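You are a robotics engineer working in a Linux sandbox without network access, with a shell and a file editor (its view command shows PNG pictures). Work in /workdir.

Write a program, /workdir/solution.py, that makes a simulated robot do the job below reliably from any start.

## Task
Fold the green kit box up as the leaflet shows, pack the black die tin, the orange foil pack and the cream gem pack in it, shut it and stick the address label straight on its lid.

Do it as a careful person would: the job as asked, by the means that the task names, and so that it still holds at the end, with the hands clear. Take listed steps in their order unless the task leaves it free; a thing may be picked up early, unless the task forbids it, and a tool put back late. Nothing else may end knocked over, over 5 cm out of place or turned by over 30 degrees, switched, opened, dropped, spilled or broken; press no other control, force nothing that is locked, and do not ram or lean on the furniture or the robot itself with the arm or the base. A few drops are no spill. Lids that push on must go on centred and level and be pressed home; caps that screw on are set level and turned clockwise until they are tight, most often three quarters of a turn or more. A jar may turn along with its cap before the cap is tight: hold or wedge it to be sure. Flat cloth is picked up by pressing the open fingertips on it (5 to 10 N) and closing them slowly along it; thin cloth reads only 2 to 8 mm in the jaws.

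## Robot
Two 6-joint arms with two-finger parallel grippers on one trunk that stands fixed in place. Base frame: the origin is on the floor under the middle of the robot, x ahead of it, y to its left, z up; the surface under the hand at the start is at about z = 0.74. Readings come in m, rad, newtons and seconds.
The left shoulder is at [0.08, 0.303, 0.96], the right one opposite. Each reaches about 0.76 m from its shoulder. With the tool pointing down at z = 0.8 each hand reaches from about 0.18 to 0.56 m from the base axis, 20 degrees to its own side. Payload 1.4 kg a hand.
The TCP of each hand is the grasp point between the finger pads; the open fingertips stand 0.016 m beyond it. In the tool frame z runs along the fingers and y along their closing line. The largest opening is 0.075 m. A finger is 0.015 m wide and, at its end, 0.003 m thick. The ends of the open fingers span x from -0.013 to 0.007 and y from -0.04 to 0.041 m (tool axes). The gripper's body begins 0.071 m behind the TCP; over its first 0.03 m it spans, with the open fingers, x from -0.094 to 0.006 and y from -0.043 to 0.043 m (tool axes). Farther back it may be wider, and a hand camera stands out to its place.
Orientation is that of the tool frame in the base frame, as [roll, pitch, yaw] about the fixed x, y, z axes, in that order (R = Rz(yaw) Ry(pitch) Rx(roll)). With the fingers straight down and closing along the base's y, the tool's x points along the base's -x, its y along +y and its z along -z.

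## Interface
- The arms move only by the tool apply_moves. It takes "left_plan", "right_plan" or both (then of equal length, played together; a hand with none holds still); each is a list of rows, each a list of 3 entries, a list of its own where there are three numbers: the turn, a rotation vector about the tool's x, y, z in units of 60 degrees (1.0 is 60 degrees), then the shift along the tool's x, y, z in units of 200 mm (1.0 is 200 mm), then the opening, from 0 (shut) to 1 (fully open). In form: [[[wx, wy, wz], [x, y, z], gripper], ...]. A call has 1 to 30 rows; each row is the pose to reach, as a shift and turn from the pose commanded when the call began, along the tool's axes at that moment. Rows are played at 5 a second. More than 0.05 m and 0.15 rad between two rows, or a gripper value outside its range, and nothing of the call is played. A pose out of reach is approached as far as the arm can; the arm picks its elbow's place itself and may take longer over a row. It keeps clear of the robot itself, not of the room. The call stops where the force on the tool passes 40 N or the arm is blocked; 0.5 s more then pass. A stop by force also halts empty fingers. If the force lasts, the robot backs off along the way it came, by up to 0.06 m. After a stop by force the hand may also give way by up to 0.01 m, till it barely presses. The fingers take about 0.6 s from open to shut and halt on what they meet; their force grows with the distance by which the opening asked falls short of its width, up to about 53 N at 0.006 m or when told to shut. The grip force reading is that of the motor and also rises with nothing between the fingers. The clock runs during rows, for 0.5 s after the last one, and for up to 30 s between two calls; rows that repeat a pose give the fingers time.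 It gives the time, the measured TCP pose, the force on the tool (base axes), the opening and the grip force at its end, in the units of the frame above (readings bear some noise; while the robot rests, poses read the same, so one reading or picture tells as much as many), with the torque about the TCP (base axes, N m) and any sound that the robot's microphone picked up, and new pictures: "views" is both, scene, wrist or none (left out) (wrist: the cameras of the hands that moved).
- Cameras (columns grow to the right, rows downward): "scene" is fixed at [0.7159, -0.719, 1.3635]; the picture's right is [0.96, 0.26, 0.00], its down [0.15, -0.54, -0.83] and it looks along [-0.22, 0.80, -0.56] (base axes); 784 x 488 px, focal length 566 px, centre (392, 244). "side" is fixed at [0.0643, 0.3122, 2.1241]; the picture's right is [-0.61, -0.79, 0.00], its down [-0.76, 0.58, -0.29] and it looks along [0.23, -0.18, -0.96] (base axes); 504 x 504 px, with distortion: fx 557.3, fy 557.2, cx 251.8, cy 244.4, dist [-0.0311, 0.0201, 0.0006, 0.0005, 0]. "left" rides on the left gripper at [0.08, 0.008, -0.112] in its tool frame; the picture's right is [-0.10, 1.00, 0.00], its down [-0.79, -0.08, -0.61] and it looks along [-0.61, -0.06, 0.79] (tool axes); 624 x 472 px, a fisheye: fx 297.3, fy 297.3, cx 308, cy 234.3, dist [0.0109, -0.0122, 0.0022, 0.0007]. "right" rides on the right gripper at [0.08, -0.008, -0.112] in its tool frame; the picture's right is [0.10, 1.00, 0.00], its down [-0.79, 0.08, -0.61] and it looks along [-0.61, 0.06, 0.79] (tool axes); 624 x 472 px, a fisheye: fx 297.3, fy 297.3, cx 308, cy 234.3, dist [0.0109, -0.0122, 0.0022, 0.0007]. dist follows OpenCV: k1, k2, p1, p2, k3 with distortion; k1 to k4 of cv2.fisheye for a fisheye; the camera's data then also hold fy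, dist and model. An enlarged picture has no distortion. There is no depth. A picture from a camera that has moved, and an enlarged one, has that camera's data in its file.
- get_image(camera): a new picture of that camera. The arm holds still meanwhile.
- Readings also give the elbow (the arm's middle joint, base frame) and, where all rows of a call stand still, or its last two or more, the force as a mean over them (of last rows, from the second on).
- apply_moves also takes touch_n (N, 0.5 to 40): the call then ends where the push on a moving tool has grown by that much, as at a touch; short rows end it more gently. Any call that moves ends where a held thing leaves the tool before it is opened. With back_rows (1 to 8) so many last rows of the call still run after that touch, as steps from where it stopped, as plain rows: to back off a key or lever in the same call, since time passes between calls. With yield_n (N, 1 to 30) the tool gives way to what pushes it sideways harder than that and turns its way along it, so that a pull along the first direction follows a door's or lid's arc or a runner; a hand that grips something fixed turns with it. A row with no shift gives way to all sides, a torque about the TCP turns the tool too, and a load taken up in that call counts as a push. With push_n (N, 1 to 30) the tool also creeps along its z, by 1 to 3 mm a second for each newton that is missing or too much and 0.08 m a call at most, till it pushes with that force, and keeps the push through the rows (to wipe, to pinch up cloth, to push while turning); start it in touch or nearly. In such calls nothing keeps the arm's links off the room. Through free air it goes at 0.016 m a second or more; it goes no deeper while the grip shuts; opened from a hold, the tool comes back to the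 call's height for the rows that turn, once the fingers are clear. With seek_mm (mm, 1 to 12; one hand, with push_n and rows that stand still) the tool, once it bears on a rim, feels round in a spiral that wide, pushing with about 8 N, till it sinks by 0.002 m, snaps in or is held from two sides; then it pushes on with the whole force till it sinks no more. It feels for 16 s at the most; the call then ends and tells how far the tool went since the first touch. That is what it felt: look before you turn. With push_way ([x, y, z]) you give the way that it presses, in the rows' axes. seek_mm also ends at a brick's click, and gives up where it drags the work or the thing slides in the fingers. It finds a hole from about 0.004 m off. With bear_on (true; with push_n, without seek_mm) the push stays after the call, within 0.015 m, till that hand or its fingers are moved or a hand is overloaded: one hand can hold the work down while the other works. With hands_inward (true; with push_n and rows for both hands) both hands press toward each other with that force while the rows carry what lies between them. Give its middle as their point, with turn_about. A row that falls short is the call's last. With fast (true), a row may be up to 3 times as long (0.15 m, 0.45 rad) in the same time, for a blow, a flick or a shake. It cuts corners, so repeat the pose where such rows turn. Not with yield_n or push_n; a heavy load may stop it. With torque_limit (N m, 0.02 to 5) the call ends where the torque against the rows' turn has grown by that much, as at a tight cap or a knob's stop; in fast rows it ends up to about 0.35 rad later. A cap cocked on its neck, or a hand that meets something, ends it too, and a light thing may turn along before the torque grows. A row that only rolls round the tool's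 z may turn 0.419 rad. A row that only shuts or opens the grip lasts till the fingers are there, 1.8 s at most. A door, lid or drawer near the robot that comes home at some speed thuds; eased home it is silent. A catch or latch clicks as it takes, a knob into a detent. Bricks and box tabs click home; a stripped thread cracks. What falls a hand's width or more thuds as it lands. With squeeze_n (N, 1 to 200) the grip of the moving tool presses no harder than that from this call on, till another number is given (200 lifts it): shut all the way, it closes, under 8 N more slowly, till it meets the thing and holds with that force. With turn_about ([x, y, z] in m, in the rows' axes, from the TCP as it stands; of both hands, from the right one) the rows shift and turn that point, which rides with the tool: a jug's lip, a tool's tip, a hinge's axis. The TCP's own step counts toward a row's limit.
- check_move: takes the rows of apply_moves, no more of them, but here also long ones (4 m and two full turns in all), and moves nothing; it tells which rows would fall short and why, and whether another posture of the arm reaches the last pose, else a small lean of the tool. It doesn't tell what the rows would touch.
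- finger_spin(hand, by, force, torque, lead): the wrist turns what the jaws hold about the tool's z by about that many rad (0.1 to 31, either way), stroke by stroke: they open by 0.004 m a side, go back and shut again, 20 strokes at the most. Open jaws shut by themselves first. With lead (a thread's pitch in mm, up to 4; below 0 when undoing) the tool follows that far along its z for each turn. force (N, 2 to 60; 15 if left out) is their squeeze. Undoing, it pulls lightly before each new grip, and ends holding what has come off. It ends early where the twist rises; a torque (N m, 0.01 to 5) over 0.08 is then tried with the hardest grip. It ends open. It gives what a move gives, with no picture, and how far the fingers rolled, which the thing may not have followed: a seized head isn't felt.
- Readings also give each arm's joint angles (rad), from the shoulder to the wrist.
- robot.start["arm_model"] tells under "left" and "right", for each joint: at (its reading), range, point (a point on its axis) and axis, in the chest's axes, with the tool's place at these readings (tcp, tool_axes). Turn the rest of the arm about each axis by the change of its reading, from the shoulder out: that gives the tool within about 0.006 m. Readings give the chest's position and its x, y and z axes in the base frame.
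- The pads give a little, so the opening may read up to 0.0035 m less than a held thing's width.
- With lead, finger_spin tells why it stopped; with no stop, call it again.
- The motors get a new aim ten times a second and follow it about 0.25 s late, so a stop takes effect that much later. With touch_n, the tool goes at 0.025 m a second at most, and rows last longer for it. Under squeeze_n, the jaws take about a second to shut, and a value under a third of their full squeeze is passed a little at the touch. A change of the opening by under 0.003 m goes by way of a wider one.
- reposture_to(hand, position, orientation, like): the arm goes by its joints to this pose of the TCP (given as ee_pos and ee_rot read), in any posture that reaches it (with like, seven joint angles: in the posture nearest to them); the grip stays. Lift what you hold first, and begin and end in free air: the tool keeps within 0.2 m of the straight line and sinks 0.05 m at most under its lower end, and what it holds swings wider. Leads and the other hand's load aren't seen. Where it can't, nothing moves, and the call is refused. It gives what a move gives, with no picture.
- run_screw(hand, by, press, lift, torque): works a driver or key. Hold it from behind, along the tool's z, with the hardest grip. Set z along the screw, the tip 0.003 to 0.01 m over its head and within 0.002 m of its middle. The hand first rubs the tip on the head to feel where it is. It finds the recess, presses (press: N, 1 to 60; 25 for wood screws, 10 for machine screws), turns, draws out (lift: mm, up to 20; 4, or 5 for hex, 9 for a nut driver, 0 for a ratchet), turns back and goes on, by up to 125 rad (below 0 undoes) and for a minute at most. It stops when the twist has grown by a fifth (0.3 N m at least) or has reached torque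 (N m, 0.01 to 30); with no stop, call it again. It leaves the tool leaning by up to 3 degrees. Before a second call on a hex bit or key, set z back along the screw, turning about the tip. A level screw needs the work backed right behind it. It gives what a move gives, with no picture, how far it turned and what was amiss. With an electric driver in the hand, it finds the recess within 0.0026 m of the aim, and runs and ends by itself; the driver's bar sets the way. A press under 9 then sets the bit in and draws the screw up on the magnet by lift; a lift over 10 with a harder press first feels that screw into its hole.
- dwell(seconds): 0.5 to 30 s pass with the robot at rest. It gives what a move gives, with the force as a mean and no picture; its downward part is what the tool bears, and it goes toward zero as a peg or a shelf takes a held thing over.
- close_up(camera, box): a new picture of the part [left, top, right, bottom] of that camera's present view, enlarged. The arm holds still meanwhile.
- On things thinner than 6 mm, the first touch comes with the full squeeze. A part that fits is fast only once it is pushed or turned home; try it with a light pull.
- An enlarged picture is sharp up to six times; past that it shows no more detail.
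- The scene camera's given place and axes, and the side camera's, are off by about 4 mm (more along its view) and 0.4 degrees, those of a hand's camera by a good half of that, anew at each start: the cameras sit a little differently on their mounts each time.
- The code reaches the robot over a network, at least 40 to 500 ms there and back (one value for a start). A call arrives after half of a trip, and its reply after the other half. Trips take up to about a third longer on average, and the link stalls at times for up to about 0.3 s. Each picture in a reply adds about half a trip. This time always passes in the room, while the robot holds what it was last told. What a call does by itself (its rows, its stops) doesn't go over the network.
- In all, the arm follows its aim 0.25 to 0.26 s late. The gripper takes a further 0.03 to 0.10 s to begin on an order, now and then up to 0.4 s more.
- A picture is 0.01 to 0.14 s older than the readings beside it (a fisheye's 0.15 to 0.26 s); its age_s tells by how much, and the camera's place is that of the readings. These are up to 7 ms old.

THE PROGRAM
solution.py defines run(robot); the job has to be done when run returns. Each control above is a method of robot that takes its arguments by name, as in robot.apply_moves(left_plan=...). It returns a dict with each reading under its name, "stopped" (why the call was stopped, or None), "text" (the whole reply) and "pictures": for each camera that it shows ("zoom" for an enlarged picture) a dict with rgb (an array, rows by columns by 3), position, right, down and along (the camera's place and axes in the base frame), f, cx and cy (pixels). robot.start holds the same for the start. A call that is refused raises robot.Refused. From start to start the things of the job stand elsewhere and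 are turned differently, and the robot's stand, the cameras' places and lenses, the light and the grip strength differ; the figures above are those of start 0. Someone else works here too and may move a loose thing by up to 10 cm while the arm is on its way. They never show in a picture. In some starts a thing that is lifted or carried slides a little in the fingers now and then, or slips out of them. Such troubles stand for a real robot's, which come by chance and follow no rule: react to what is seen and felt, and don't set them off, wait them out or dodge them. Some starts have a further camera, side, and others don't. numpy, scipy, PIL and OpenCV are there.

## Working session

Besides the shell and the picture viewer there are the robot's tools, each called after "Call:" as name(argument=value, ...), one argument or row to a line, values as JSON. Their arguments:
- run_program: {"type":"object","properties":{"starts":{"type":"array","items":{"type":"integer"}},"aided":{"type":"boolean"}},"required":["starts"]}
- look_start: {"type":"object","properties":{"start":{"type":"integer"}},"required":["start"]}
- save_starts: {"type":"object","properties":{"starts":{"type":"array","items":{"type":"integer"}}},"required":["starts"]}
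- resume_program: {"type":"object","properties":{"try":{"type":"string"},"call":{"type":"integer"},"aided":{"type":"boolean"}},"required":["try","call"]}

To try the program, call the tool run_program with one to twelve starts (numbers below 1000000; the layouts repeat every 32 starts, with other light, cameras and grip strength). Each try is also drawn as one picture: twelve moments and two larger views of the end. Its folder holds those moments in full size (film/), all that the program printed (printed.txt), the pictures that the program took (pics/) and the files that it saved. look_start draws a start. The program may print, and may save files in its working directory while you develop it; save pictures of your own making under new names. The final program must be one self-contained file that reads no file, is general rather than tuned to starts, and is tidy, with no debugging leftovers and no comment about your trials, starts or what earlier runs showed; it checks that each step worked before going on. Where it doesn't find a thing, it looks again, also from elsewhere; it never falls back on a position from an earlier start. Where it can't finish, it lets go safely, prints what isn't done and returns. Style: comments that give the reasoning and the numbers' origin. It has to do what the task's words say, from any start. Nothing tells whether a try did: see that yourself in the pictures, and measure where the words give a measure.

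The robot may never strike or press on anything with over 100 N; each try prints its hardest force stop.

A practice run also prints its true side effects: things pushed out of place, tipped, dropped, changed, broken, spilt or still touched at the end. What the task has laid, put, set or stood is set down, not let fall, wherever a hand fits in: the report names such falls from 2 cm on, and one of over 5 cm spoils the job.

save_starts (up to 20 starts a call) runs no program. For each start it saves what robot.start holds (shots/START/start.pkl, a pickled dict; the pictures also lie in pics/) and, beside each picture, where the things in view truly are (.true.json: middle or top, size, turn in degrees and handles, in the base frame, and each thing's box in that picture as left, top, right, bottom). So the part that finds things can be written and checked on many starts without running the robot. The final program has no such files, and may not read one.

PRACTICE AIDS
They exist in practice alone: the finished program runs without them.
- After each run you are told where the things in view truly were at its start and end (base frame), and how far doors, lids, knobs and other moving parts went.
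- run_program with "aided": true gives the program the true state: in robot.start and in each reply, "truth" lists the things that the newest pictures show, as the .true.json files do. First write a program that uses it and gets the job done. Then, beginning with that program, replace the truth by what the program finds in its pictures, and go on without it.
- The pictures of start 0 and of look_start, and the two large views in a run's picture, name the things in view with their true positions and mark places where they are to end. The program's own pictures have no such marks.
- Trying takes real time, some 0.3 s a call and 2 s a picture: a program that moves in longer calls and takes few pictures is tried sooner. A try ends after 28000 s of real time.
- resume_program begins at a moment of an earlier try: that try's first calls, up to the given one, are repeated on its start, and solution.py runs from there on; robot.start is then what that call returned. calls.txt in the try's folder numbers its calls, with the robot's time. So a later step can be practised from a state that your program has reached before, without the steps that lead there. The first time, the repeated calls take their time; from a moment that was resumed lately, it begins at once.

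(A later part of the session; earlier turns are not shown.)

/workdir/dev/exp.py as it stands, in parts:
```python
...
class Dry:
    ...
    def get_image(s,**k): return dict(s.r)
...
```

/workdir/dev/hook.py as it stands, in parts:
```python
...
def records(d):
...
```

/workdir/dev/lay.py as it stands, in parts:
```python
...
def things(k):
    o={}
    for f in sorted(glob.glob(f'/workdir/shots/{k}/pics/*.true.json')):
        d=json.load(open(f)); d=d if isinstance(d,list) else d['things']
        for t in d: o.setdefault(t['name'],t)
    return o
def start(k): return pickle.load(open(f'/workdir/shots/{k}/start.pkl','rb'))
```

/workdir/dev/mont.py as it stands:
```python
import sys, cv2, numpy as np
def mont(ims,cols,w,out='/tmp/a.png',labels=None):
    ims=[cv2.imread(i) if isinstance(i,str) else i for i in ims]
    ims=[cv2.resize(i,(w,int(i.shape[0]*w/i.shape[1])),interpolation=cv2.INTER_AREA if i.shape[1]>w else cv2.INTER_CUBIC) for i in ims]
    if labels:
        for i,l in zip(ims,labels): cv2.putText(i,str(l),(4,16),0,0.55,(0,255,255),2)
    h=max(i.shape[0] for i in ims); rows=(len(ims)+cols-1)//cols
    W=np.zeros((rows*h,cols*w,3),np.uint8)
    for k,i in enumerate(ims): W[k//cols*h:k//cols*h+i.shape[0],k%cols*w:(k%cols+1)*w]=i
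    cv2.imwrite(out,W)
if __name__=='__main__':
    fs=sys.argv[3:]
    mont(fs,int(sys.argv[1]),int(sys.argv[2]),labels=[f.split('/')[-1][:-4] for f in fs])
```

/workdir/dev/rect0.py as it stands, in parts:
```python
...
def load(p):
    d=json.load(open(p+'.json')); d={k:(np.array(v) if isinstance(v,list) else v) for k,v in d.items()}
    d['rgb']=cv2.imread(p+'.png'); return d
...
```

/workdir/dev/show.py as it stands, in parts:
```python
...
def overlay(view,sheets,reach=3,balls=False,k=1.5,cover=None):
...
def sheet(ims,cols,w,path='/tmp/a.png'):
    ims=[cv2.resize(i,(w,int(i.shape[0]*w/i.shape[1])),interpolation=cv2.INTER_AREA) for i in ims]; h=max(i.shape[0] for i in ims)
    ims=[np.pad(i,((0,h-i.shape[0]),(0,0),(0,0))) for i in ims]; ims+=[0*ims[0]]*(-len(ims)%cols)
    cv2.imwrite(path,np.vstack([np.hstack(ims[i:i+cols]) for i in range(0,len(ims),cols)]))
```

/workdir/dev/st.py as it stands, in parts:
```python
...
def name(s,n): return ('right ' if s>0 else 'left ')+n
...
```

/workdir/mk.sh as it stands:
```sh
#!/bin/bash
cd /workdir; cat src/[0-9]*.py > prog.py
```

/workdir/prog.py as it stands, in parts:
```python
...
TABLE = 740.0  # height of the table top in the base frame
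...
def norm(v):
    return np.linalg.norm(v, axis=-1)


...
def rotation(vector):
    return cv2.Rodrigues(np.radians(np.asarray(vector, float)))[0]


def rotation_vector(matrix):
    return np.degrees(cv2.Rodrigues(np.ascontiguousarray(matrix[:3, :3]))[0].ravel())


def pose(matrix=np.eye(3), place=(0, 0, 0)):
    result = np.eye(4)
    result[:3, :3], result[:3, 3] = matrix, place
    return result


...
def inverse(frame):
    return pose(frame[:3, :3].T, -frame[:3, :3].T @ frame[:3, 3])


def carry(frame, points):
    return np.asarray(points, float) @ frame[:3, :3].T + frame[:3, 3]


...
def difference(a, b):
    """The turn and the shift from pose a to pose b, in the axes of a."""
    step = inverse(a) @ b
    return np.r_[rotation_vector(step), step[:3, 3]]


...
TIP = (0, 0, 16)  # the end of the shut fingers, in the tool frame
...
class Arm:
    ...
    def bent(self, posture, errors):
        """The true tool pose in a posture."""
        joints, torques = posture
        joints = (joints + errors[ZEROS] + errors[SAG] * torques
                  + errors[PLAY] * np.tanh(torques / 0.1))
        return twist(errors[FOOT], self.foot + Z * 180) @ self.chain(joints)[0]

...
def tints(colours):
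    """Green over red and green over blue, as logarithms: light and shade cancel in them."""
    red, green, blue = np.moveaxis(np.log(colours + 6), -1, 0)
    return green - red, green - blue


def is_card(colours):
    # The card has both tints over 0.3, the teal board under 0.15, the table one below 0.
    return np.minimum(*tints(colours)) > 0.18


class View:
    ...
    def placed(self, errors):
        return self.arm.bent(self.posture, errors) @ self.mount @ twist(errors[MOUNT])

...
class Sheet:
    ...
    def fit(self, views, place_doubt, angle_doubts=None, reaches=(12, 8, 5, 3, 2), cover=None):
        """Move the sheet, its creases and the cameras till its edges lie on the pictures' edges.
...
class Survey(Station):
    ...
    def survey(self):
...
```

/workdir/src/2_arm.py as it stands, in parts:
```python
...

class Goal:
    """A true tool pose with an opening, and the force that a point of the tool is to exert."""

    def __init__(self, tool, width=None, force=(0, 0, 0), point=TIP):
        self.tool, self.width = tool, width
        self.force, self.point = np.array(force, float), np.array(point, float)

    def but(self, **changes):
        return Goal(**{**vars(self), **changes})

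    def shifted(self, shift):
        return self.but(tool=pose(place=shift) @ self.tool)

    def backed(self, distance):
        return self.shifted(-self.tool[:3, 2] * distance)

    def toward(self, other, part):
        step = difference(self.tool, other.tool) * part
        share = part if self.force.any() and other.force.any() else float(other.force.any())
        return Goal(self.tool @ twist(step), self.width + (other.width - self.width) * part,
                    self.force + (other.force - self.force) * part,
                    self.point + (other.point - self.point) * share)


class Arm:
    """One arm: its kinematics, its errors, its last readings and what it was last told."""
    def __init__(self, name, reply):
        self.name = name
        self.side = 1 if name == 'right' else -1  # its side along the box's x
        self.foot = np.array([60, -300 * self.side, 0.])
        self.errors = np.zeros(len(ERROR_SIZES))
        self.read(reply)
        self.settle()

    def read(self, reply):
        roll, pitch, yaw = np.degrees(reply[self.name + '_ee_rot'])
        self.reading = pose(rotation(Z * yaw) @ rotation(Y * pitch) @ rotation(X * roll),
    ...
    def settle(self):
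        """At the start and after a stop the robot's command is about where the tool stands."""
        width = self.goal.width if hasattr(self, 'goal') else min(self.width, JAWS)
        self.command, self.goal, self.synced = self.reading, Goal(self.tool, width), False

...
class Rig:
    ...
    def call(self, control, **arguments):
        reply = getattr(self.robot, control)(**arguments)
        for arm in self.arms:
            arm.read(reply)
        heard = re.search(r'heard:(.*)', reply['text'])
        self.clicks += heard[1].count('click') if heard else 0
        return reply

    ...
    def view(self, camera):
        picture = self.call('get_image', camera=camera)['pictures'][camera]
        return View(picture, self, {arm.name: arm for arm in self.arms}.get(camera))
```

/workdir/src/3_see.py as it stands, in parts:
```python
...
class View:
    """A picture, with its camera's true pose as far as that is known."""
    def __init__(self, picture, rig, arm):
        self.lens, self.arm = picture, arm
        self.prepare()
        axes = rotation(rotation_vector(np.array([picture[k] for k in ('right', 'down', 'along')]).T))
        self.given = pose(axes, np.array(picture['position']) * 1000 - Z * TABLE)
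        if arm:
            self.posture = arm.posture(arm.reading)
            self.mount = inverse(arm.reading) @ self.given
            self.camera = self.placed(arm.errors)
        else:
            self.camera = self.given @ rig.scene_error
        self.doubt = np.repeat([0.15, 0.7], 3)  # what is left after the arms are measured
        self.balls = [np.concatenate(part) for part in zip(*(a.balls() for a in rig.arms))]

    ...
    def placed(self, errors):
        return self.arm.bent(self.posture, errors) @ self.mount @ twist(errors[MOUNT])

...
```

```bash
cd /workdir; cat dev/hook.py dev/devjob.py dev/show.py dev/lay.py solution.py; ls runs | tail -8; ls runs/056_start0; cat runs/056_start0/calls.txt; cat runs/056_start0/printed.txt | tail -20
```

```text
"""dev harness: logs, records views with truth, checkpoints"""
import sys,pickle,time,copy,traceback,os
sys.path[:0]=['/workdir','/workdir/dev']
import numpy as np, prog
from prog import *
np.set_printoptions(precision=1,suppress=True,linewidth=200)
class Count:
    def __init__(s,robot,n=0): s.robot=robot; s.n=n; s.start=robot.start; s.Refused=robot.Refused; s.truth={}; s.clock=0; s.pics=0
    def __getattr__(s,k):
        if k.startswith('__'): raise AttributeError(k)
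        f=getattr(s.robot,k)
        def g(**a):
            s.n+=1
            try: r=f(**a)
            except s.Refused as e: print('  REFUSED',k,str(e)[:200]); raise
            s.clock=r.get('clock',s.clock)
            if k in('get_image','close_up'):
                s.pics+=1
                for t in r.get('truth',[]): s.truth[t['name']]=dict(t,n=s.n)
            extra=[l[:170] for l in r['text'].split('\n') if l and not l.startswith(('left_','right_','chest','clock','truth')) and 'joints allow' not in l and 'stops so far' not in l]
            if extra and k!='get_image': print('  !',s.n,extra)
            return r
        return g
REC=[]
def record(job,tag,**k):
    def strip(v):
        if isinstance(v,list): return [strip(x) for x in v]
        if isinstance(v,View):
            w=copy.copy(v); w.__dict__={a:b for a,b in v.__dict__.items() if a not in('image','images','arm','lens')}; w.lens={a:b for a,b in v.lens.items() if a!='rgb'}
            w.png=cv2.imencode('.png',v.lens['rgb'])[1]; w.armname=v.arm.name if v.arm else None; return w
        return copy.deepcopy(v)
    rig=job.rig
    with open('rec.pkl','ab') as f: pickle.dump(dict(tag=tag,n=rig.robot.n,truth=copy.deepcopy(rig.robot.truth),place=job.box.place.copy(),angles=dict(job.angles),arms=copy.deepcopy(rig.arms),scene_error=rig.scene_error,**{a:strip(b) for a,b in k.items()}),f)
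def records(d):
    with open(d+'/rec.pkl','rb') as f:
        while True:
            try: r=pickle.load(f)
            except EOFError: return
            def fix(v):
                if isinstance(v,list): [fix(x) for x in v]
                if isinstance(v,View):
                    v.lens['rgb']=cv2.imdecode(v.png,1); v.arm={a.name:a for a in r['arms']}.get(v.armname); v.prepare()
            for v in r.values(): fix(v)
            yield r
def true_box(truth,fresh=0):
    A={k[14:].replace('lid wing','wing').replace('tuck flap','flap'):t['now'] for k,t in truth.items() if 'now' in t and t['n']>=fresh}
    t=truth.get('green kit box'); B=flat_pose(t['centre'][0]*1000,t['centre'][1]*1000,t['yaw']) if t and t['n']>=fresh else None
    return B,A
def true_pose(t): return flat_pose(t['centre'][0]*1000,t['centre'][1]*1000,t['yaw'],t['foot_top_z'][0]*1000-740)
def short(n): return n.replace('right ','R').replace('left ','L').replace(' wall','').replace(' ','')
def save(job,name):
    r=job.rig.robot; job.rig.robot=None
    with open(name+'.pkl','wb') as f: pickle.dump((job,r.n,r.truth),f)
    job.rig.robot=r; print('==',name,'call',r.n,'t',round(r.clock))
def drive(robot,cls,steps,ck=None):
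    sys.stdout=open('log.txt','w',buffering=1)
    if ck:
        job,n,truth=pickle.load(open(ck,'rb')); job.__class__=cls; job.rig.robot=Count(robot,n); job.rig.robot.truth=truth
    else: job=cls(Count(robot))
    try:
        for s in steps: getattr(job,s)(); save(job,s)
    except Exception as e: print('FAILED',repr(e),[f'{f.name}:{f.lineno}' for f in traceback.extract_tb(e.__traceback__)][1:]); save(job,'failed')
    return job
from hook import *
class Dev(Job):
    def calibrate(s,views,scenes):
        record(s,'survey',views=views,scenes=scenes); t=time.time(); ok=super().calibrate(views,scenes); B,_=true_box(s.rig.robot.truth)
        print('cal',ok,round(time.time()-t,1),'s',difference(B,s.box.place)[2:5] if B is not None else ''); return ok
    def adjust(s,sights,blank):
        m=super().adjust(sights,blank); print(' adjust',len(sights),round(m,2)); return m
import cv2, numpy as np
def overlay(view,sheets,reach=3,balls=False,k=1.5,cover=None):
    import prog
    im=cv2.resize(np.ascontiguousarray(view.lens['rgb'][...,::-1]),None,fx=k,fy=k,interpolation=cv2.INTER_CUBIC)
    im=np.clip(im*(115/max(60,np.median(im))),0,255).astype(np.uint8)
    if balls:
        for c,r in zip(*view.balls):
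            d=c-view.eye
            if np.linalg.norm(d)<r+25 or d@view.camera[:3,2]<0: continue
            u=prog.unit(np.cross(d,[0.1,0.2,1])); v=prog.unit(np.cross(d,u)); t=np.linspace(0,6.28,30)[:,None]
            x,y=view.pixels(c+r*(np.cos(t)*u+np.sin(t)*v)); cv2.polylines(im,[np.int32(np.c_[x,y]*k)],True,(255,200,0),1)
    for s in sheets:
        panel,P,a,px,m=s.match(view,reach,cover); x,y=view.pixels(P)
        for X,Y,M in zip(x,y,m): cv2.circle(im,(int((X+.5)*k),int((Y+.5)*k)),1,(0,255,255) if abs(M)<1.5 else (255,0,255) if np.isfinite(M) else (0,0,255),-1)
    return im
def sheet(ims,cols,w,path='/tmp/a.png'):
    ims=[cv2.resize(i,(w,int(i.shape[0]*w/i.shape[1])),interpolation=cv2.INTER_AREA) for i in ims]; h=max(i.shape[0] for i in ims)
    ims=[np.pad(i,((0,h-i.shape[0]),(0,0),(0,0))) for i in ims]; ims+=[0*ims[0]]*(-len(ims)%cols)
    cv2.imwrite(path,np.vstack([np.hstack(ims[i:i+cols]) for i in range(0,len(ims),cols)]))
import json,glob,pickle,numpy as np
def things(k):
    o={}
    for f in sorted(glob.glob(f'/workdir/shots/{k}/pics/*.true.json')):
        d=json.load(open(f)); d=d if isinstance(d,list) else d['things']
        for t in d: o.setdefault(t['name'],t)
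    return o
def start(k): return pickle.load(open(f'/workdir/shots/{k}/start.pkl','rb'))
import sys; sys.path[:0]=['/workdir','/workdir/dev']
from devjob import *
def run(robot): drive(robot,Dev,['survey'])
052_start5
053_start5
054_start5
055_start5
056_start0
056_start13
056_start15
056_start5
calls.txt
failed.pkl
film
film.png
log.txt
pics
printed.txt
solution.py
1 2.2 s apply_moves
2 3.1 s reposture_to
3 3.9 s reposture_to
4 4.0 s get_image
```

```bash
cd /workdir; cat runs/056_start0/log.txt; python -c "
import sys; sys.path[:0]=['/workdir','/workdir/dev']
import lay
s=lay.start(0); print([k for k in s]); print(s['pictures']['left'].keys()); print(s['text'][:600])
T=lay.things(0)
for k,t in T.items(): print(k,{a:b for a,b in t.items() if a not in('name',)})
" | cut -c1-330; cat dev/drv.py | head -70
```

```text
FAILED KeyError('left_ee_rot') ['survey:820', 'view:397', 'call:308', 'read:177']
== failed call 4 t 4
['stopped', 'text', 'clock', 'left_ee_pos', 'left_ee_rot', 'left_wrist_force', 'left_ft_torque', 'left_width', 'left_grip_force', 'left_joint angles', 'left_elbow', 'right_ee_pos', 'right_ee_rot', 'right_wrist_force', 'right_ft_torque', 'right_width', 'right_grip_force', 'right_joint angles', 'right_elbow', 'chest position', 'ch
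dict_keys(['position', 'right', 'down', 'along', 'f', 'cx', 'cy', 'fy', 'dist', 'model', 'age_s', 'rgb'])
clock: 0.0
left_ee_pos: [0.3418, 0.342, 0.9567]
left_ee_rot: [-3.141, 0.002, 3.137]
left_wrist_force: [-0.3, -0.4, -1.3]
left_ft_torque: [0.02, 0.0, 0.02]
left_width: 0.075
left_grip_force: 0.1
left_joint angles: [-0.127, 0.216, 0.0, 1.677, 1.246, 1.569, -0.134]
left_elbow: [0.1362, 0.31, 1.218]
right_ee_pos: [0.3002, -0.3901, 0.9528]
right_ee_rot: [-3.135, -0.009, 3.138]
right_wrist_force: [1.3, 0.1, -0.3]
right_ft_torque: [0.0, 0.02, 0.0]
right_width: 0.075
right_grip_force: 0.2
right_joint angles: [-0.304, 0.112, 0.0, 1.819, 1.218, 1.58, -0.298]
right_elbow: [0.1069, -0.3148, 1.222]
chest p
green kit box {'centre': [0.503, 0.025, 0.741], 'size': [0.196, 0.123, 0.003], 'yaw': 60.0, 'tilt': 0, 'foot_top_z': [0.74, 0.743], 'box': [93, 170, 202, 266]}
black die tin {'centre': [0.539, 0.431, 0.757], 'size': [0.095, 0.052, 0.016], 'yaw': -96.0, 'tilt': 0, 'foot_top_z': [0.749, 0.765], 'box': [364, 224, 436, 259]}
green kit box inside {'top': [0.5, 0.027, 0.743], 'size': [0.152, 0.096], 'yaw': 60.0}
orange foil pack {'centre': [0.446, 0.447, 0.758], 'size': [0.11, 0.034, 0.018], 'yaw': -100.0, 'tilt': 0, 'foot_top_z': [0.749, 0.767], 'box': [371, 165, 464, 207]}
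cream gem pack {'centre': [0.357, 0.462, 0.757], 'size': [0.06, 0.044, 0.016], 'yaw': -103.0, 'tilt': 0, 'foot_top_z': [0.749, 0.765], 'box': [402, 87, 473, 144]}
address label {'centre': [0.499, -0.299, 0.815], 'size': [0.06, 0.09, 0.0], 'yaw': -83.0, 'tilt': 0, 'foot_top_z': [0.814, 0.816], 'box': [10, 237, 43, 271]}
green kit box right lid wing {'centre': [0.393, 0.217, 0.741], 'handles': [[0.396, 0.246, 0.741]], 'moves': 'turns', 'axis': [0.87, -0.5, 0.0], 'pivot': [0.382, 0.194, 0.741], 'now': 0.0, 'shut_open': [90.0, 0.0], 'box': [201, 105, 264, 184]}
kit goods board {'centre': [0.446, 0.447, 0.744], 'size': [0.15, 0.3, 0.009], 'yaw': -100.0, 'tilt': 0, 'foot_top_z': [0.74, 0.749], 'box': [338, 45, 522, 266]}
green kit box tuck flap {'centre': [0.259, 0.164, 0.741], 'handles': [[0.239, 0.176, 0.741]], 'moves': 'turns', 'axis': [0.5, 0.87, 0.0], 'pivot': [0.286, 0.149, 0.741], 'now': -0.0, 'shut_open': [90.0, 0.0], 'box': [89, -1, 238, 122]}
green kit box right back ear {'centre': [0.482, 0.178, 0.741], 'handles': [[0.496, 0.195, 0.741]], 'moves': 'turns', 'axis': [0.87, -0.5, 0.0], 'pivot': [0.466, 0.155, 0.741], 'now': 0.0, 'shut_open': [90.0, 0.0], 'box': [198, 185, 242, 225]}
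green kit box lid {'centre': [0.338, 0.119, 0.741], 'moves': 'turns', 'axis': [0.5, 0.87, 0.0], 'pivot': [0.39, 0.089, 0.741], 'now': 0.0, 'shut_open': [90.0, 0.0], 'box': [82, 41, 229, 191]}
label feeder {'centre': [0.537, -0.294, 0.777], 'size': [0.12, 0.118, 0.075], 'yaw': -83.0, 'tilt': 0, 'foot_top_z': [0.74, 0.815], 'box': [13, 224, 80, 290]}
green kit box left inner wall {'centre': [0.4, -0.156, 0.741], 'handles': [[0.387, -0.179, 0.741]], 'moves': 'turns', 'axis': [-0.87, 0.5, 0.0], 'pivot': [0.417, -0.127, 0.741], 'now': 0.0, 'shut_open': [90.0, 0.0], 'box': [34, 150, 75, 219]}
green kit box back wall {'centre': [0.419, 0.072, 0.741], 'moves': 'turns', 'axis': [0.5, 0.87, 0.0], 'pivot': [0.45, 0.055, 0.741], 'now': -0.0, 'shut_open': [90.0, 0.0], 'box': [88, 128, 210, 222]}
green kit box left wall top {'centre': [0.418, -0.124, 0.741], 'moves': 'turns', 'axis': [-0.87, 0.5, 0.0], 'pivot': [0.42, -0.121, 0.741], 'now': 0.0, 'shut_open': [90.0, 0.0], 'box': [59, 166, 75, 219]}
green kit box right inner wall {'centre': [0.606, 0.205, 0.741], 'handles': [[0.619, 0.228, 0.741]], 'moves': 'turns', 'axis': [0.87, -0.5, 0.0], 'pivot': [0.589, 0.176, 0.741], 'now': 0.0, 'shut_open': [90.0, 0.0], 'box': [238, 240, 286, 296]}
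from exp import *
from mot2 import *
import copy
class Count:
    """counts the calls, as calls.txt does"""
    def __init__(s,robot,n=0): s.robot=robot; s.n=n; s.start=robot.start; s.Refused=robot.Refused
    def __getattr__(s,k):
        f=getattr(s.robot,k)
        def g(**a): s.n+=1; return f(**a)
        return g
def mkrig(robot,ck=None):
    dry=isinstance(robot,Dry)
    if not dry: quiet()
    s=pickle.load(open('/workdir/shots/5/start.pkl','rb'))
    rig=Rig2(Count(robot),s['arm_model'],np.array(s['chest position'])); cal5(rig); rig.dry=dry; rig.B=B5; rig.ang={}
    rig.busy=()
    if dry:
        from clear import clearance,wrist
        def watch(sol):
            for h,rows in sol.items():
                m={}
                for G,q,g in rows:
                    for k,v in clearance(inv(rig.B)@g.T,g.grip*75,rig.ang,app(inv(rig.B),wrist(h.kin,q))).items(): m[k]=min(m.get(k,99),v)
                bad={f'{k[0]}/{k[1]}':round(v) for k,v in m.items() if v<5 and not any(b in k[1] for b in rig.busy) and not (k[0]=='tip' and k[1]=='floor')}
                if bad: print('  call',rig.robot.n+1,sys._getframe(3).f_code.co_name,sys._getframe(3).f_lineno,h.name,bad)
        rig.watch=watch
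    if ck:
        d=pickle.load(open(ck,'rb')); rig.robot.n=d['n']; rig.B=d['B']; rig.ang=d['ang']
        for h in rig.hands:
            h.cmd,h.qc,h.grip,h.goal=d[h.name]
            if dry:
                j=np.zeros(7); j[J6]=h.qc; robot.r[h.name+'_joint angles']=j; robot.put(h.name,h.cmd,h.grip); h.update(robot.r)
    return rig
def checkpoint(rig,name):
    print('== checkpoint',name,'call',rig.robot.n,'t',rig.r['clock'])
    if not rig.dry: pickle.dump(dict(n=rig.robot.n,B=rig.B,ang=rig.ang,**{h.name:(h.cmd,h.qc,h.grip,h.goal) for h in rig.hands}),open(name+'.pkl','wb'))
def look(rig,cam='side',keep=False):
    r=rig.robot.get_image(camera=cam); a=angles(r); old=dict(rig.ang); rig.ang.update(a)
    if 'box' in a and not keep:
        t=[t for t in r['truth'] if t['name']=='green kit box'][0]
        rig.B=pose(rz(rad(a['box'][1]+0.37)),[*a['box'][0][:2],0.74])
    if not rig.dry: print('  ang',{k:v for k,v in a.items() if k=='box' or abs(v-old.get(k,0))>1.2})
    return a
def where(h,B):
    return app(inv(B)@h.pose,h.goal.at if h.goal else TIP)*1000
def rep(rig,h,msg=''):
    if rig.dry: return
    B=rig.B; g=h.goal or Goal(h.pose); p=(app(inv(B)@g.T,g.at)*1000)
    print(msg,h.name[0],'goal',p.round(0),'err',(where(h,B)-p).round(1),'rot',np.degrees(B[:3,:3].T@logr(h.pose[:3,:3]@g.T[:3,:3].T)).round(1),'F',(B[:3,:3].T@h.force).round(0),'w',round(h.width*1000,1))
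def view(rig,cam='scene',at=(0,0,30),half=0.17):
    if not rig.dry: snap(rig,cam,app(rig.B,np.array(at)/1000),half)
def check(rig,paths,show=False):
    plan={}
    for h,p in paths.items():
        q=h.qc; rows=[]
        for g in p:
            try: G,q,_=rig.command(h,g,q)
            except RuntimeError: return 'ik'
            D=inv(h.cmd)@G; rows.append([(logr(D[:3,:3])/rad(60)).tolist(),(D[:3,3]/0.2).tolist(),float(g.grip)])
        plan[h.name+'_plan']=rows
    r=rig.robot.check_move(**plan)
    if show: print(r.keys(),r['text'])
    return r['text']
```

```bash
cd /workdir; python - <<'E'
import re
p='src/2_arm.py'; s=open(p).read()
s=s.replace("""        self.read(reply)
        self.settle()

    def read""","""        self.read(reply)
        self.mount = inverse(self.reading) @ camera_pose(reply['pictures'][name])
        self.settle()

    def read""")
s=s.replace("""        picture = self.call('get_image', camera=camera)['pictures'][camera]
        return View(picture, self, {arm.name: arm for arm in self.arms}.get(camera))""","""        picture = self.robot.get_image(camera=camera)['pictures'][camera]
        arm = {arm.name: arm for arm in self.arms}.get(camera)
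        if arm:  # a picture comes without readings, but its camera's place is one
            arm.reading = camera_pose(picture) @ inverse(arm.mount)
        return View(picture, self, arm)""")
s=s.replace("""class Goal:
""","""def camera_pose(picture):
    axes = np.array([picture[axis] for axis in ('right', 'down', 'along')]).T
    return pose(rotation(rotation_vector(axes)), np.array(picture['position']) * 1000 - Z * TABLE)


class Goal:
""")
open(p,'w').write(s)
p='src/3_see.py'; s=open(p).read()
s=s.replace("""        axes = rotation(rotation_vector(np.array([picture[k] for k in ('right', 'down', 'along')]).T))
        self.given = pose(axes, np.array(picture['position']) * 1000 - Z * TABLE)
""","""        self.given = camera_pose(picture)
""").replace("""            self.mount = inverse(arm.reading) @ self.given
""","").replace("@ self.mount @","@ self.arm.mount @")
open(p,'w').write(s)
E
./mk.sh; python -c "
import sys; sys.path[:0]=['/workdir','/workdir/dev']
import lay, prog, numpy as np
np.set_printoptions(precision=3,suppress=True)
for k in range(5):
  s=lay.start(k); 
  for n in ('left','right'):
    a=prog.Arm(n,s); print(a.mount[:3,3],prog.rotation_vector(a.mount))
print({k:v for k,v in s['pictures']['left'].items() if k!='rgb'}, s['left_ee_rot'])
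"
```

```text
[  79.408    6.268 -111.263] [-28.386 -31.37   91.824]
[  80.28    -9.423 -111.922] [-30.544 -27.721  81.119]
[  80.455    6.79  -111.503] [-28.438 -31.355  91.681]
[  80.617   -8.12  -112.12 ] [-30.687 -27.742  81.174]
[  81.099    7.822 -111.413] [-28.456 -31.319  91.695]
[  81.2     -6.733 -111.928] [-30.569 -27.751  81.007]
[  80.891    7.823 -111.725] [-28.493 -31.302  91.846]
[  81.092   -7.429 -112.156] [-30.638 -27.729  81.13 ]
[  80.511    8.89  -111.475] [-28.391 -31.441  91.763]
[  79.992   -6.462 -111.893] [-30.511 -27.765  81.133]
{'position': array([0.259, 0.212, 1.068]), 'right': array([0.104, 0.995, 0.005]), 'down': array([ 0.784, -0.085,  0.615]), 'along': array([ 0.612, -0.061, -0.788]), 'f': 297.3, 'cx': 308.0, 'cy': 234.3, 'fy': 297.3, 'dist': array([ 0.011, -0.012,  0.002,  0.001]), 'model': 'fisheye', 'age_s': 0.183} [3.136, 0.004, 3.135]
```

Call:
run_program(
  starts=[5],
  aided=true,
)

```text
start 5: the program ran to its end; ended at 49 s after 38 calls; force stops 0; side effects: none; picture: runs/057_start5/film.png
truly, at the start (base frame, m): green kit box middle [0.387, 0.028, 0.741], turned -84.0 degrees; black die tin middle [0.506, 0.355, 0.757], turned -84.0 degrees; green kit box inside top [0.391, 0.028, 0.743], turned -84.0 degrees; orange foil pack middle [0.411, 0.351, 0.758], turned -87.0 degrees; cream gem pack middle [0.321, 0.347, 0.757], turned -91.0 degrees; address label middle [0.447, -0.397, 0.815], turned -86.0 degrees; label feeder middle [0.485, -0.394, 0.777], turned -86.0 degrees; green kit box left inner wall middle [0.365, 0.235, 0.741], turned to 0.0 degrees (shut 90.0, open 0.0); green kit box left wall top middle [0.369, 0.198, 0.741], turned to 0.0 degrees (shut 90.0, open 0.0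); green kit box left outer wall middle [0.373, 0.16, 0.741], turned to 0.0 degrees (shut 90.0, open 0.0); green kit box left front ear middle [0.28, 0.14, 0.741], turned to -0.0 degrees (shut 90.0, open 0.0); kit goods board middle [0.411, 0.351, 0.744], turned -87.0 degrees; green kit box left back ear middle [0.469, 0.16, 0.741], turned to 0.0 degrees (shut 90.0, open 0.0); green kit box right inner wall middle [0.409, -0.179, 0.741], turned to 0.0 degrees (shut 90.0, open 0.0); green kit box front wall middle [0.292, 0.018, 0.741], turned to 0.0 degrees (shut 90.0, open 0.0); green kit box right wall top middle [0.405, -0.142, 0.741], turned to 0.0 degrees (shut 90.0, open 0.0)
truly, at the end (base frame, m): green kit box middle [0.387, 0.028, 0.741], turned -84.0 degrees; black die tin middle [0.506, 0.355, 0.757], turned -84.0 degrees; green kit box inside top [0.391, 0.028, 0.743], turned -84.0 degrees; orange foil pack middle [0.411, 0.351, 0.758], turned -87.0 degrees; cream gem pack middle [0.321, 0.347, 0.757], turned -91.0 degrees; address label middle [0.447, -0.397, 0.815], turned -86.0 degrees; green kit box left inner wall middle [0.365, 0.235, 0.741], turned to 0.0 degrees (shut 90.0, open 0.0); green kit box left wall top middle [0.369, 0.198, 0.741], turned to 0.0 degrees (shut 90.0, open 0.0); green kit box right inner wall middle [0.409, -0.179, 0.741], turned to 0.0 degrees (shut 90.0, open 0.0); green kit box left outer wall middle [0.373, 0.16, 0.741], turned to 0.0 degrees (shut 90.0, open 0.0); kit goods board middle [0.411, 0.351, 0.744], turned -87.0 degrees; green kit box right wall top middle [0.405, -0.142, 0.741], turned to 0.0 degrees (shut 90.0, open 0.0); green kit box left back ear middle [0.469, 0.16, 0.741], turned to 0.0 degrees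 (shut 90.0, open 0.0); green kit box left front ear middle [0.28, 0.14, 0.741], turned to -0.0 degrees (shut 90.0, open 0.0); green kit box right outer wall middle [0.401, -0.104, 0.741], turned to 0.0 degrees (shut 90.0, open 0.0); label feeder middle [0.485, -0.394, 0.777], turned -86.0 degrees
truly, parts that move: green kit box left inner wall turns from 90 (shut) to 0 (open) degrees: 0 at the start, 0 to 0 on the way, 0 at the end; green kit box left wall top turns from 90 (shut) to 0 (open) degrees: 0 at the start, 0 to 0 on the way, 0 at the end; green kit box left outer wall turns from 90 (shut) to 0 (open) degrees: 0 at the start, 0 to 0 on the way, 0 at the end; green kit box left front ear turns from 90 (shut) to 0 (open) degrees: -0 at the start, -0 to -0 on the way, -0 at the end; green kit box left back ear turns from 90 (shut) to 0 (open) degrees: 0 at the start, 0 to 0 on the way, 0 at the end; green kit box right inner wall turns from 90 (shut) to 0 (open) degrees: 0 at the start, 0 to 0 on the way, 0 at the end; green kit box front wall turns from 90 (shut) to 0 (open) degrees: 0 at the start, 0 to 0 on the way, 0 at the end; green kit box right wall top turns from 90 (shut) to 0 (open) degrees: 0 at the start, 0 to 0 on the way, 0 at the end
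```

```bash
cd /workdir; cat runs/057_start5/log.txt; cat > /tmp/c.py <<'E'
import sys; sys.path[:0]=['/workdir','/workdir/dev']
from hook import *
from show import *
d=sys.argv[1]
job,n,truth=pickle.load(open(d+'/survey.pkl','rb'))
for a in job.rig.arms: print(a.name,a.errors.reshape(5,6))
r=next(records(d)); ims=[]
for v in r['views']:
    v.arm={a.name:a for a in job.rig.arms}[v.arm.name]; v.camera=v.placed(v.arm.errors)
    ims.append(overlay(v,[job.box],3))
    c=v.camera.copy(); v.doubt=np.repeat([3,15],3); sh,cnt,_=job.box.fit([v],np.zeros(6),reaches=(5,3,2))
    p=carry(v.arm.bent(v.posture,v.arm.errors),TIP); e=carry(v.camera@inverse(c),p)-p
    print(v.arm.name[0],round(sh,2),cnt,'tip err',e,'rot',norm(difference(c,v.camera)[:3]).round(2))
sheet(ims[::2],4,450)
E
python /tmp/c.py runs/057_start5
```

```text
 adjust 22 0.71
 adjust 22 0.67
cal True 4.5 s [ 1.  -4.   1.3]
== survey call 38 t 47
left [[ 1.2 -0.2  0.   1.  -1.   0.7]
 [ 0.   0.   0.1  0.2  0.1 -0. ]
 [ 0.  -0.   0.   0.1 -0.  -0.1]
 [ 0.2 -0.5  0.   0.7  1.2 -0.7]
 [-0.2 -0.  -0.  -0.1  1.5 -0.9]]
right [[ 0.6 -0.7 -0.  -1.9  1.3  1.6]
 [ 0.   0.   0.1  0.2  0.   0. ]
 [ 0.  -0.  -0.   0.1 -0.   0. ]
 [ 0.  -0.2  0.  -0.7 -1.2 -1.2]
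 [-0.2  0.1  0.1  0.5  1.1  1.4]]
l 0.94 225 tip err [0.2 1.1 1.4] rot 0.22
r 0.95 241 tip err [-0.4 -0.4  1.1] rot 0.15
l 0.95 219 tip err [0.7 0.8 0.4] rot 0.08
r 0.94 208 tip err [ 0.5 -0.7  0. ] rot 0.1
l 0.97 192 tip err [0.4 0.  0.1] rot 0.14
r 0.93 194 tip err [-0.3  0.1 -0.1] rot 0.07
l 0.96 195 tip err [-0.2  0.2 -0.5] rot 0.11
r 0.95 168 tip err [-0.1 -0.4 -0.4] rot 0.1
l 0.96 217 tip err [-0.4 -1.  -0.1] rot 0.2
r 0.94 203 tip err [ 0.  -0.1 -0.4] rot 0.15
l 0.98 257 tip err [-0.7 -1.4  0.7] rot 0.17
r 0.97 257 tip err [-0.4  1.1  0.1] rot 0.05
l 0.96 215 tip err [-0.1 -0.8  0. ] rot 0.03
r 0.96 243 tip err [0.1 0.9 0.4] rot 0.08
l 0.97 220 tip err [-0.3  0.1 -0.5] rot 0.08
r 0.98 264 tip err [-0.1 -0.3 -0. ] rot 0.08
l 1.0 247 tip err [ 0.2  0.6 -0.6] rot 0.08
r 0.96 224 tip err [ 0.4 -0.8 -0.4] rot 0.18
l 0.96 206 tip err [ 0.4 -0.6  0.4] rot 0.07
r 0.95 212 tip err [ 0.4  0.9 -0.3] rot 0.12
l 0.96 229 tip err [ 0.2  0.5 -0.5] rot 0.18
r 0.95 212 tip err [ 0.5 -0.1  0. ] rot 0.08
```

```bash
cd /workdir; python - <<'E'
import sys; sys.path[:0]=['/workdir','/workdir/dev']
import lay,numpy as np
for k in range(20):
    T=lay.things(k); f=lambda n:(int(T[n]['centre'][0]*1000),int(T[n]['centre'][1]*1000),int(T[n]['yaw'])) if n in T else None
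    print(k,f('green kit box'),f('kit goods board'),f('label feeder'),[n for n in T if not any(w in n for w in('green','tin','pack','label','board'))])
E
cat dev/maps.py | head -20
```

```text
0 (503, 25, 60) (446, 447, -100) (537, -294, -83) []
1 (524, 28, 134) (422, 463, -104) (448, -304, -96) []
2 (405, -104, -62) None None []
3 (371, -43, -143) (378, 305, -77) None []
4 (495, -141, 95) (432, 344, 25) None []
5 (387, 28, -84) (411, 351, -87) (485, -394, -86) []
6 (487, -39, 73) (374, 364, -112) (372, -438, -112) []
7 (427, 77, -115) (482, 470, 5) None []
8 (382, -88, -123) (435, 324, -3) None []
9 (337, 19, -55) (325, 429, 2) None []
10 (326, 125, -107) (379, 480, 61) None []
11 (393, -132, 40) None None []
12 (442, 122, -112) (431, 437, -65) (490, -345, -87) []
13 (301, 21, -123) (343, 438, 77) (393, -322, -76) []
14 (446, 78, -173) (378, 389, 80) None []
15 (469, -25, -128) (505, 379, 103) (529, -386, -112) []
16 (450, 116, 163) (388, 548, 53) None []
17 (374, 56, -97) None None []
18 (410, 61, -141) (394, 421, -151) (414, -313, -58) []
19 (403, -83, -126) None None []
import sys; sys.path.insert(0,'/workdir/dev')
from base import *
from mont import mont
HALF=np.array([(10.5,-130.9),(95.8,-130.8),(127.9,-126.6),(152.6,-112.9),(152.5,-69),(168.4,-63.1),(241.2,-56),(241.2,55.3),(168.3,62.3),(152.4,69),(152.3,112.1),(127.3,125.7),(88,130.5),(123.5,152),(146.8,183.7),(146.8,221.8),(88.2,242.5),(82.2,292.1),(71.4,308.8),(0,312.1)])
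O=np.vstack([HALF,HALF[::-1]*[-1,1]])/1000
ims=[]
for s in range(20):
    st=pickle.load(open(f'shots/{s}/start.pkl','rb')); c=st['pictures']['side']
    xs=np.arange(0.95,0.05,-0.003); ys=np.arange(0.65,-0.65,-0.003); X,Y=np.meshgrid(xs,ys,indexing='ij')
    uv=project(c,app(inv(cam_pose(c)),np.stack([X,Y,0*X+0.74],-1))).astype(np.float32)
    im=cv2.remap(c['rgb'][...,::-1].copy(),uv[...,0],uv[...,1],cv2.INTER_LINEAR)
    im=np.clip(im*(130/np.median(im[im>0])),0,255).astype(np.uint8)
    px=lambda p: np.c_[(0.65-p[:,1])/0.003,(0.95-p[:,0])/0.003].astype(np.int32)
    for x in np.arange(0.2,0.95,0.1): cv2.line(im,(0,int((0.95-x)/0.003)),(12,int((0.95-x)/0.003)),(0,255,255),1)
    cv2.polylines(im,[px(np.c_[0.36+O[:,1],-O[:,0]])],True,(255,0,255),1)
    ims.append(im)
mont(ims,4,434,labels=range(20))
```

```bash
cd /workdir
cat > /tmp/c.py <<'E'
import sys; sys.path[:0]=['/workdir','/workdir/dev']
from hook import *
from show import *
d=sys.argv[1]
r=next(records(d)); V=r['views']
sheet([overlay(V[i],[]) for i in (1,7,19,21,0,20)],3,600)
E
python /tmp/c.py runs/057_start5
```

```text
(no output)
```

View /tmp/a.png

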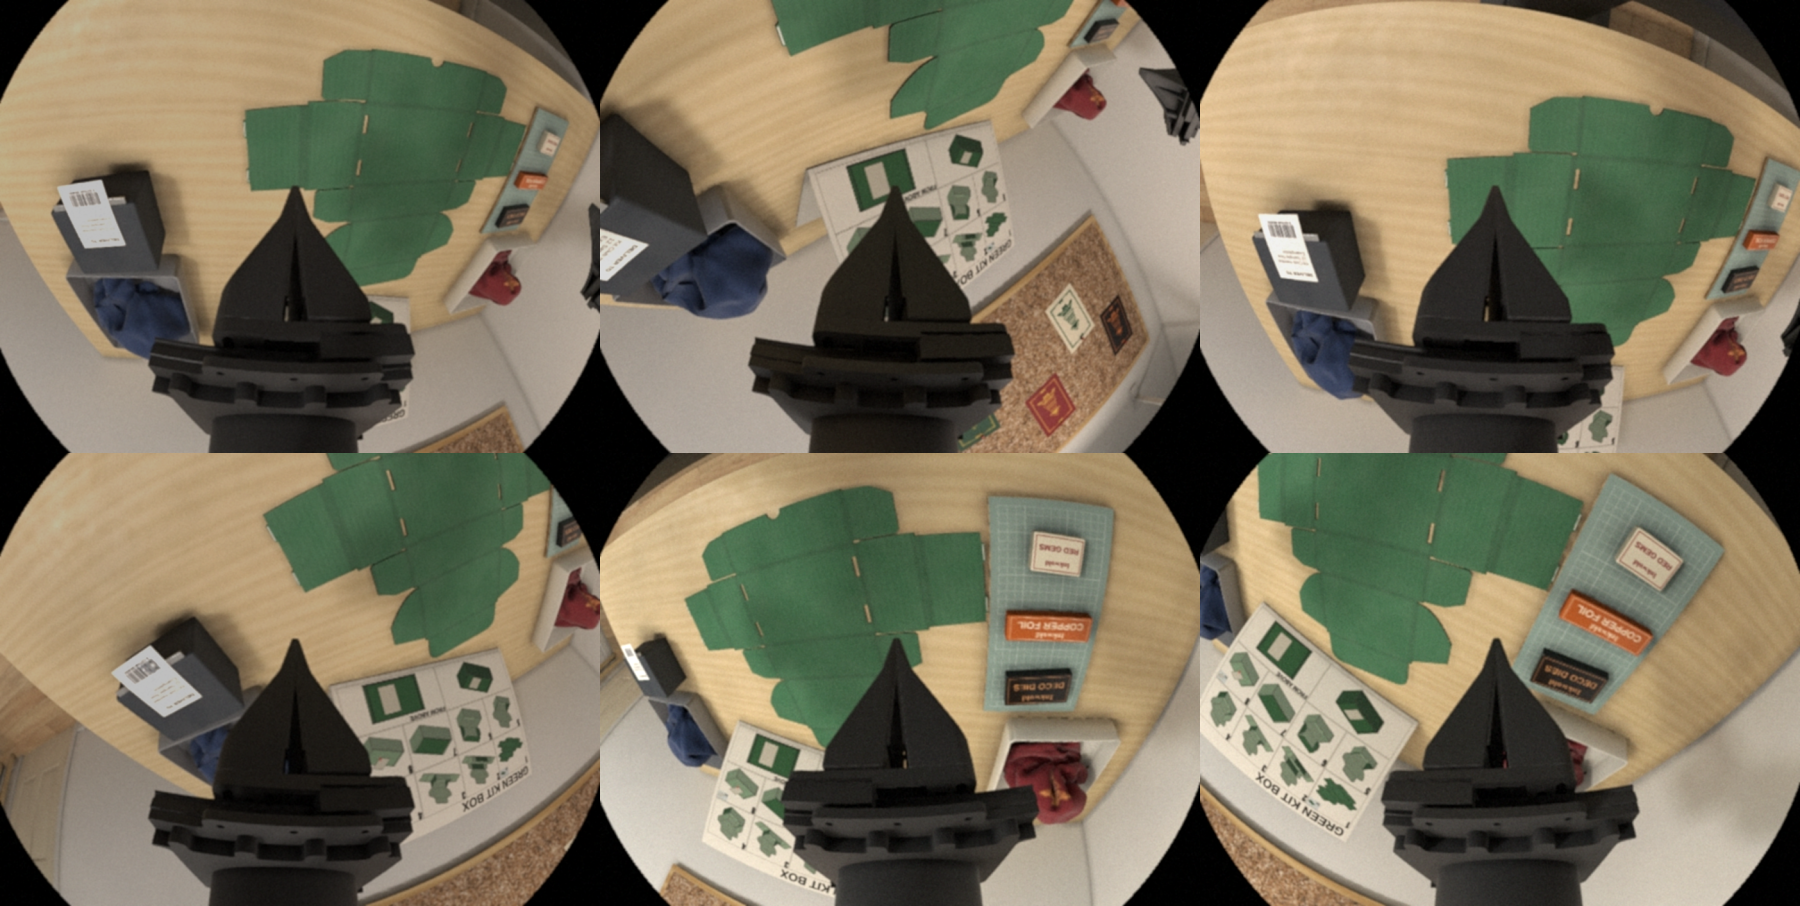

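```bash
cd /workdir; cat > /tmp/c.py <<'E'
import sys; sys.path[:0]=['/workdir','/workdir/dev']
from hook import *
import lay,json
np.set_printoptions(precision=2)
S={}
for k in range(20):
    st=lay.start(k)
    for cam in ('left','right','scene'):
        im=st['pictures'][cam]['rgb'].astype(np.float32); a,b=tints(im); wood=(a<-0.06)&(a>-.35)&(b>0.15)&(b<.5)&(im[...,1]>50)
        if wood.mean()<0.05: print('nowood',k,cam); continue
        W=np.median(im[wood],0); S.setdefault('wood',[]).append(np.r_[tints(W),W[1]])
        n=im*(np.array([200,170,130])/W)
        c=is_card(im)
        if c.mean()>0.02: m=np.median(n[c],0); S.setdefault('card',[]).append(np.r_[tints(m),m[1]])
        d=json.load(open(f'shots/{k}/pics/000_{cam}.true.json')); d=d if isinstance(d,list) else d['things']
        for t in d:
            if 'green' in t['name'] or 'box' not in t: continue
            l,tp,r,bt=t['box']; w,h=r-l,bt-tp
            if min(w,h)<14 or l<0 or tp<0: continue
            m=np.median(n[tp+h//3:bt-h//3,l+w//3:r-w//3].reshape(-1,3),0); S.setdefault(t['name'],[]).append(np.r_[tints(m),m[1]])
for n,v in S.items(): v=np.array(v); print(n,len(v),*[np.percentile(v[:,i],[0,10,50,90,100]) for i in range(3)])
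E
python /tmp/c.py
```

```text
nowood 7 right
wood 59 [-0.21 -0.19 -0.16 -0.1  -0.07] [0.18 0.2  0.25 0.29 0.3 ] [111.  129.4 159.  184.2 202. ]
card 59 [0.31 0.34 0.36 0.38 0.42] [0.27 0.28 0.3  0.32 0.33] [ 92.35 112.03 123.3  136.85 155.73]
black die tin 56 [nan nan nan nan nan] [nan nan nan nan nan] [nan nan nan nan nan]
orange foil pack 56 [nan nan nan nan nan] [nan nan nan nan nan] [nan nan nan nan nan]
cream gem pack 47 [nan nan nan nan nan] [nan nan nan nan nan] [nan nan nan nan nan]
address label 42 [-0.11 -0.06 -0.03  0.    0.05] [-0.02 -0.    0.03  0.07  0.13] [ 37.22 214.98 251.75 276.3  306.77]
kit goods board 47 [-0.27 -0.15 -0.03  0.01  0.29] [0.03 0.09 0.11 0.26 0.34] [ 60.49  92.43 136.72 156.56 217.29]
label feeder 18 [-0.06 -0.05 -0.01  0.    0.01] [-0.06 -0.05  0.03  0.07  0.08] [ 42.5   71.64 145.4  252.81 274.43]
numpy/_core/fromnumeric.py:3860: RuntimeWarning: Mean of empty slice.
  return _methods._mean(a, axis=axis, dtype=dtype,
numpy/_core/_methods.py:136: RuntimeWarning: invalid value encountered in divide
  ret = um.true_divide(
```

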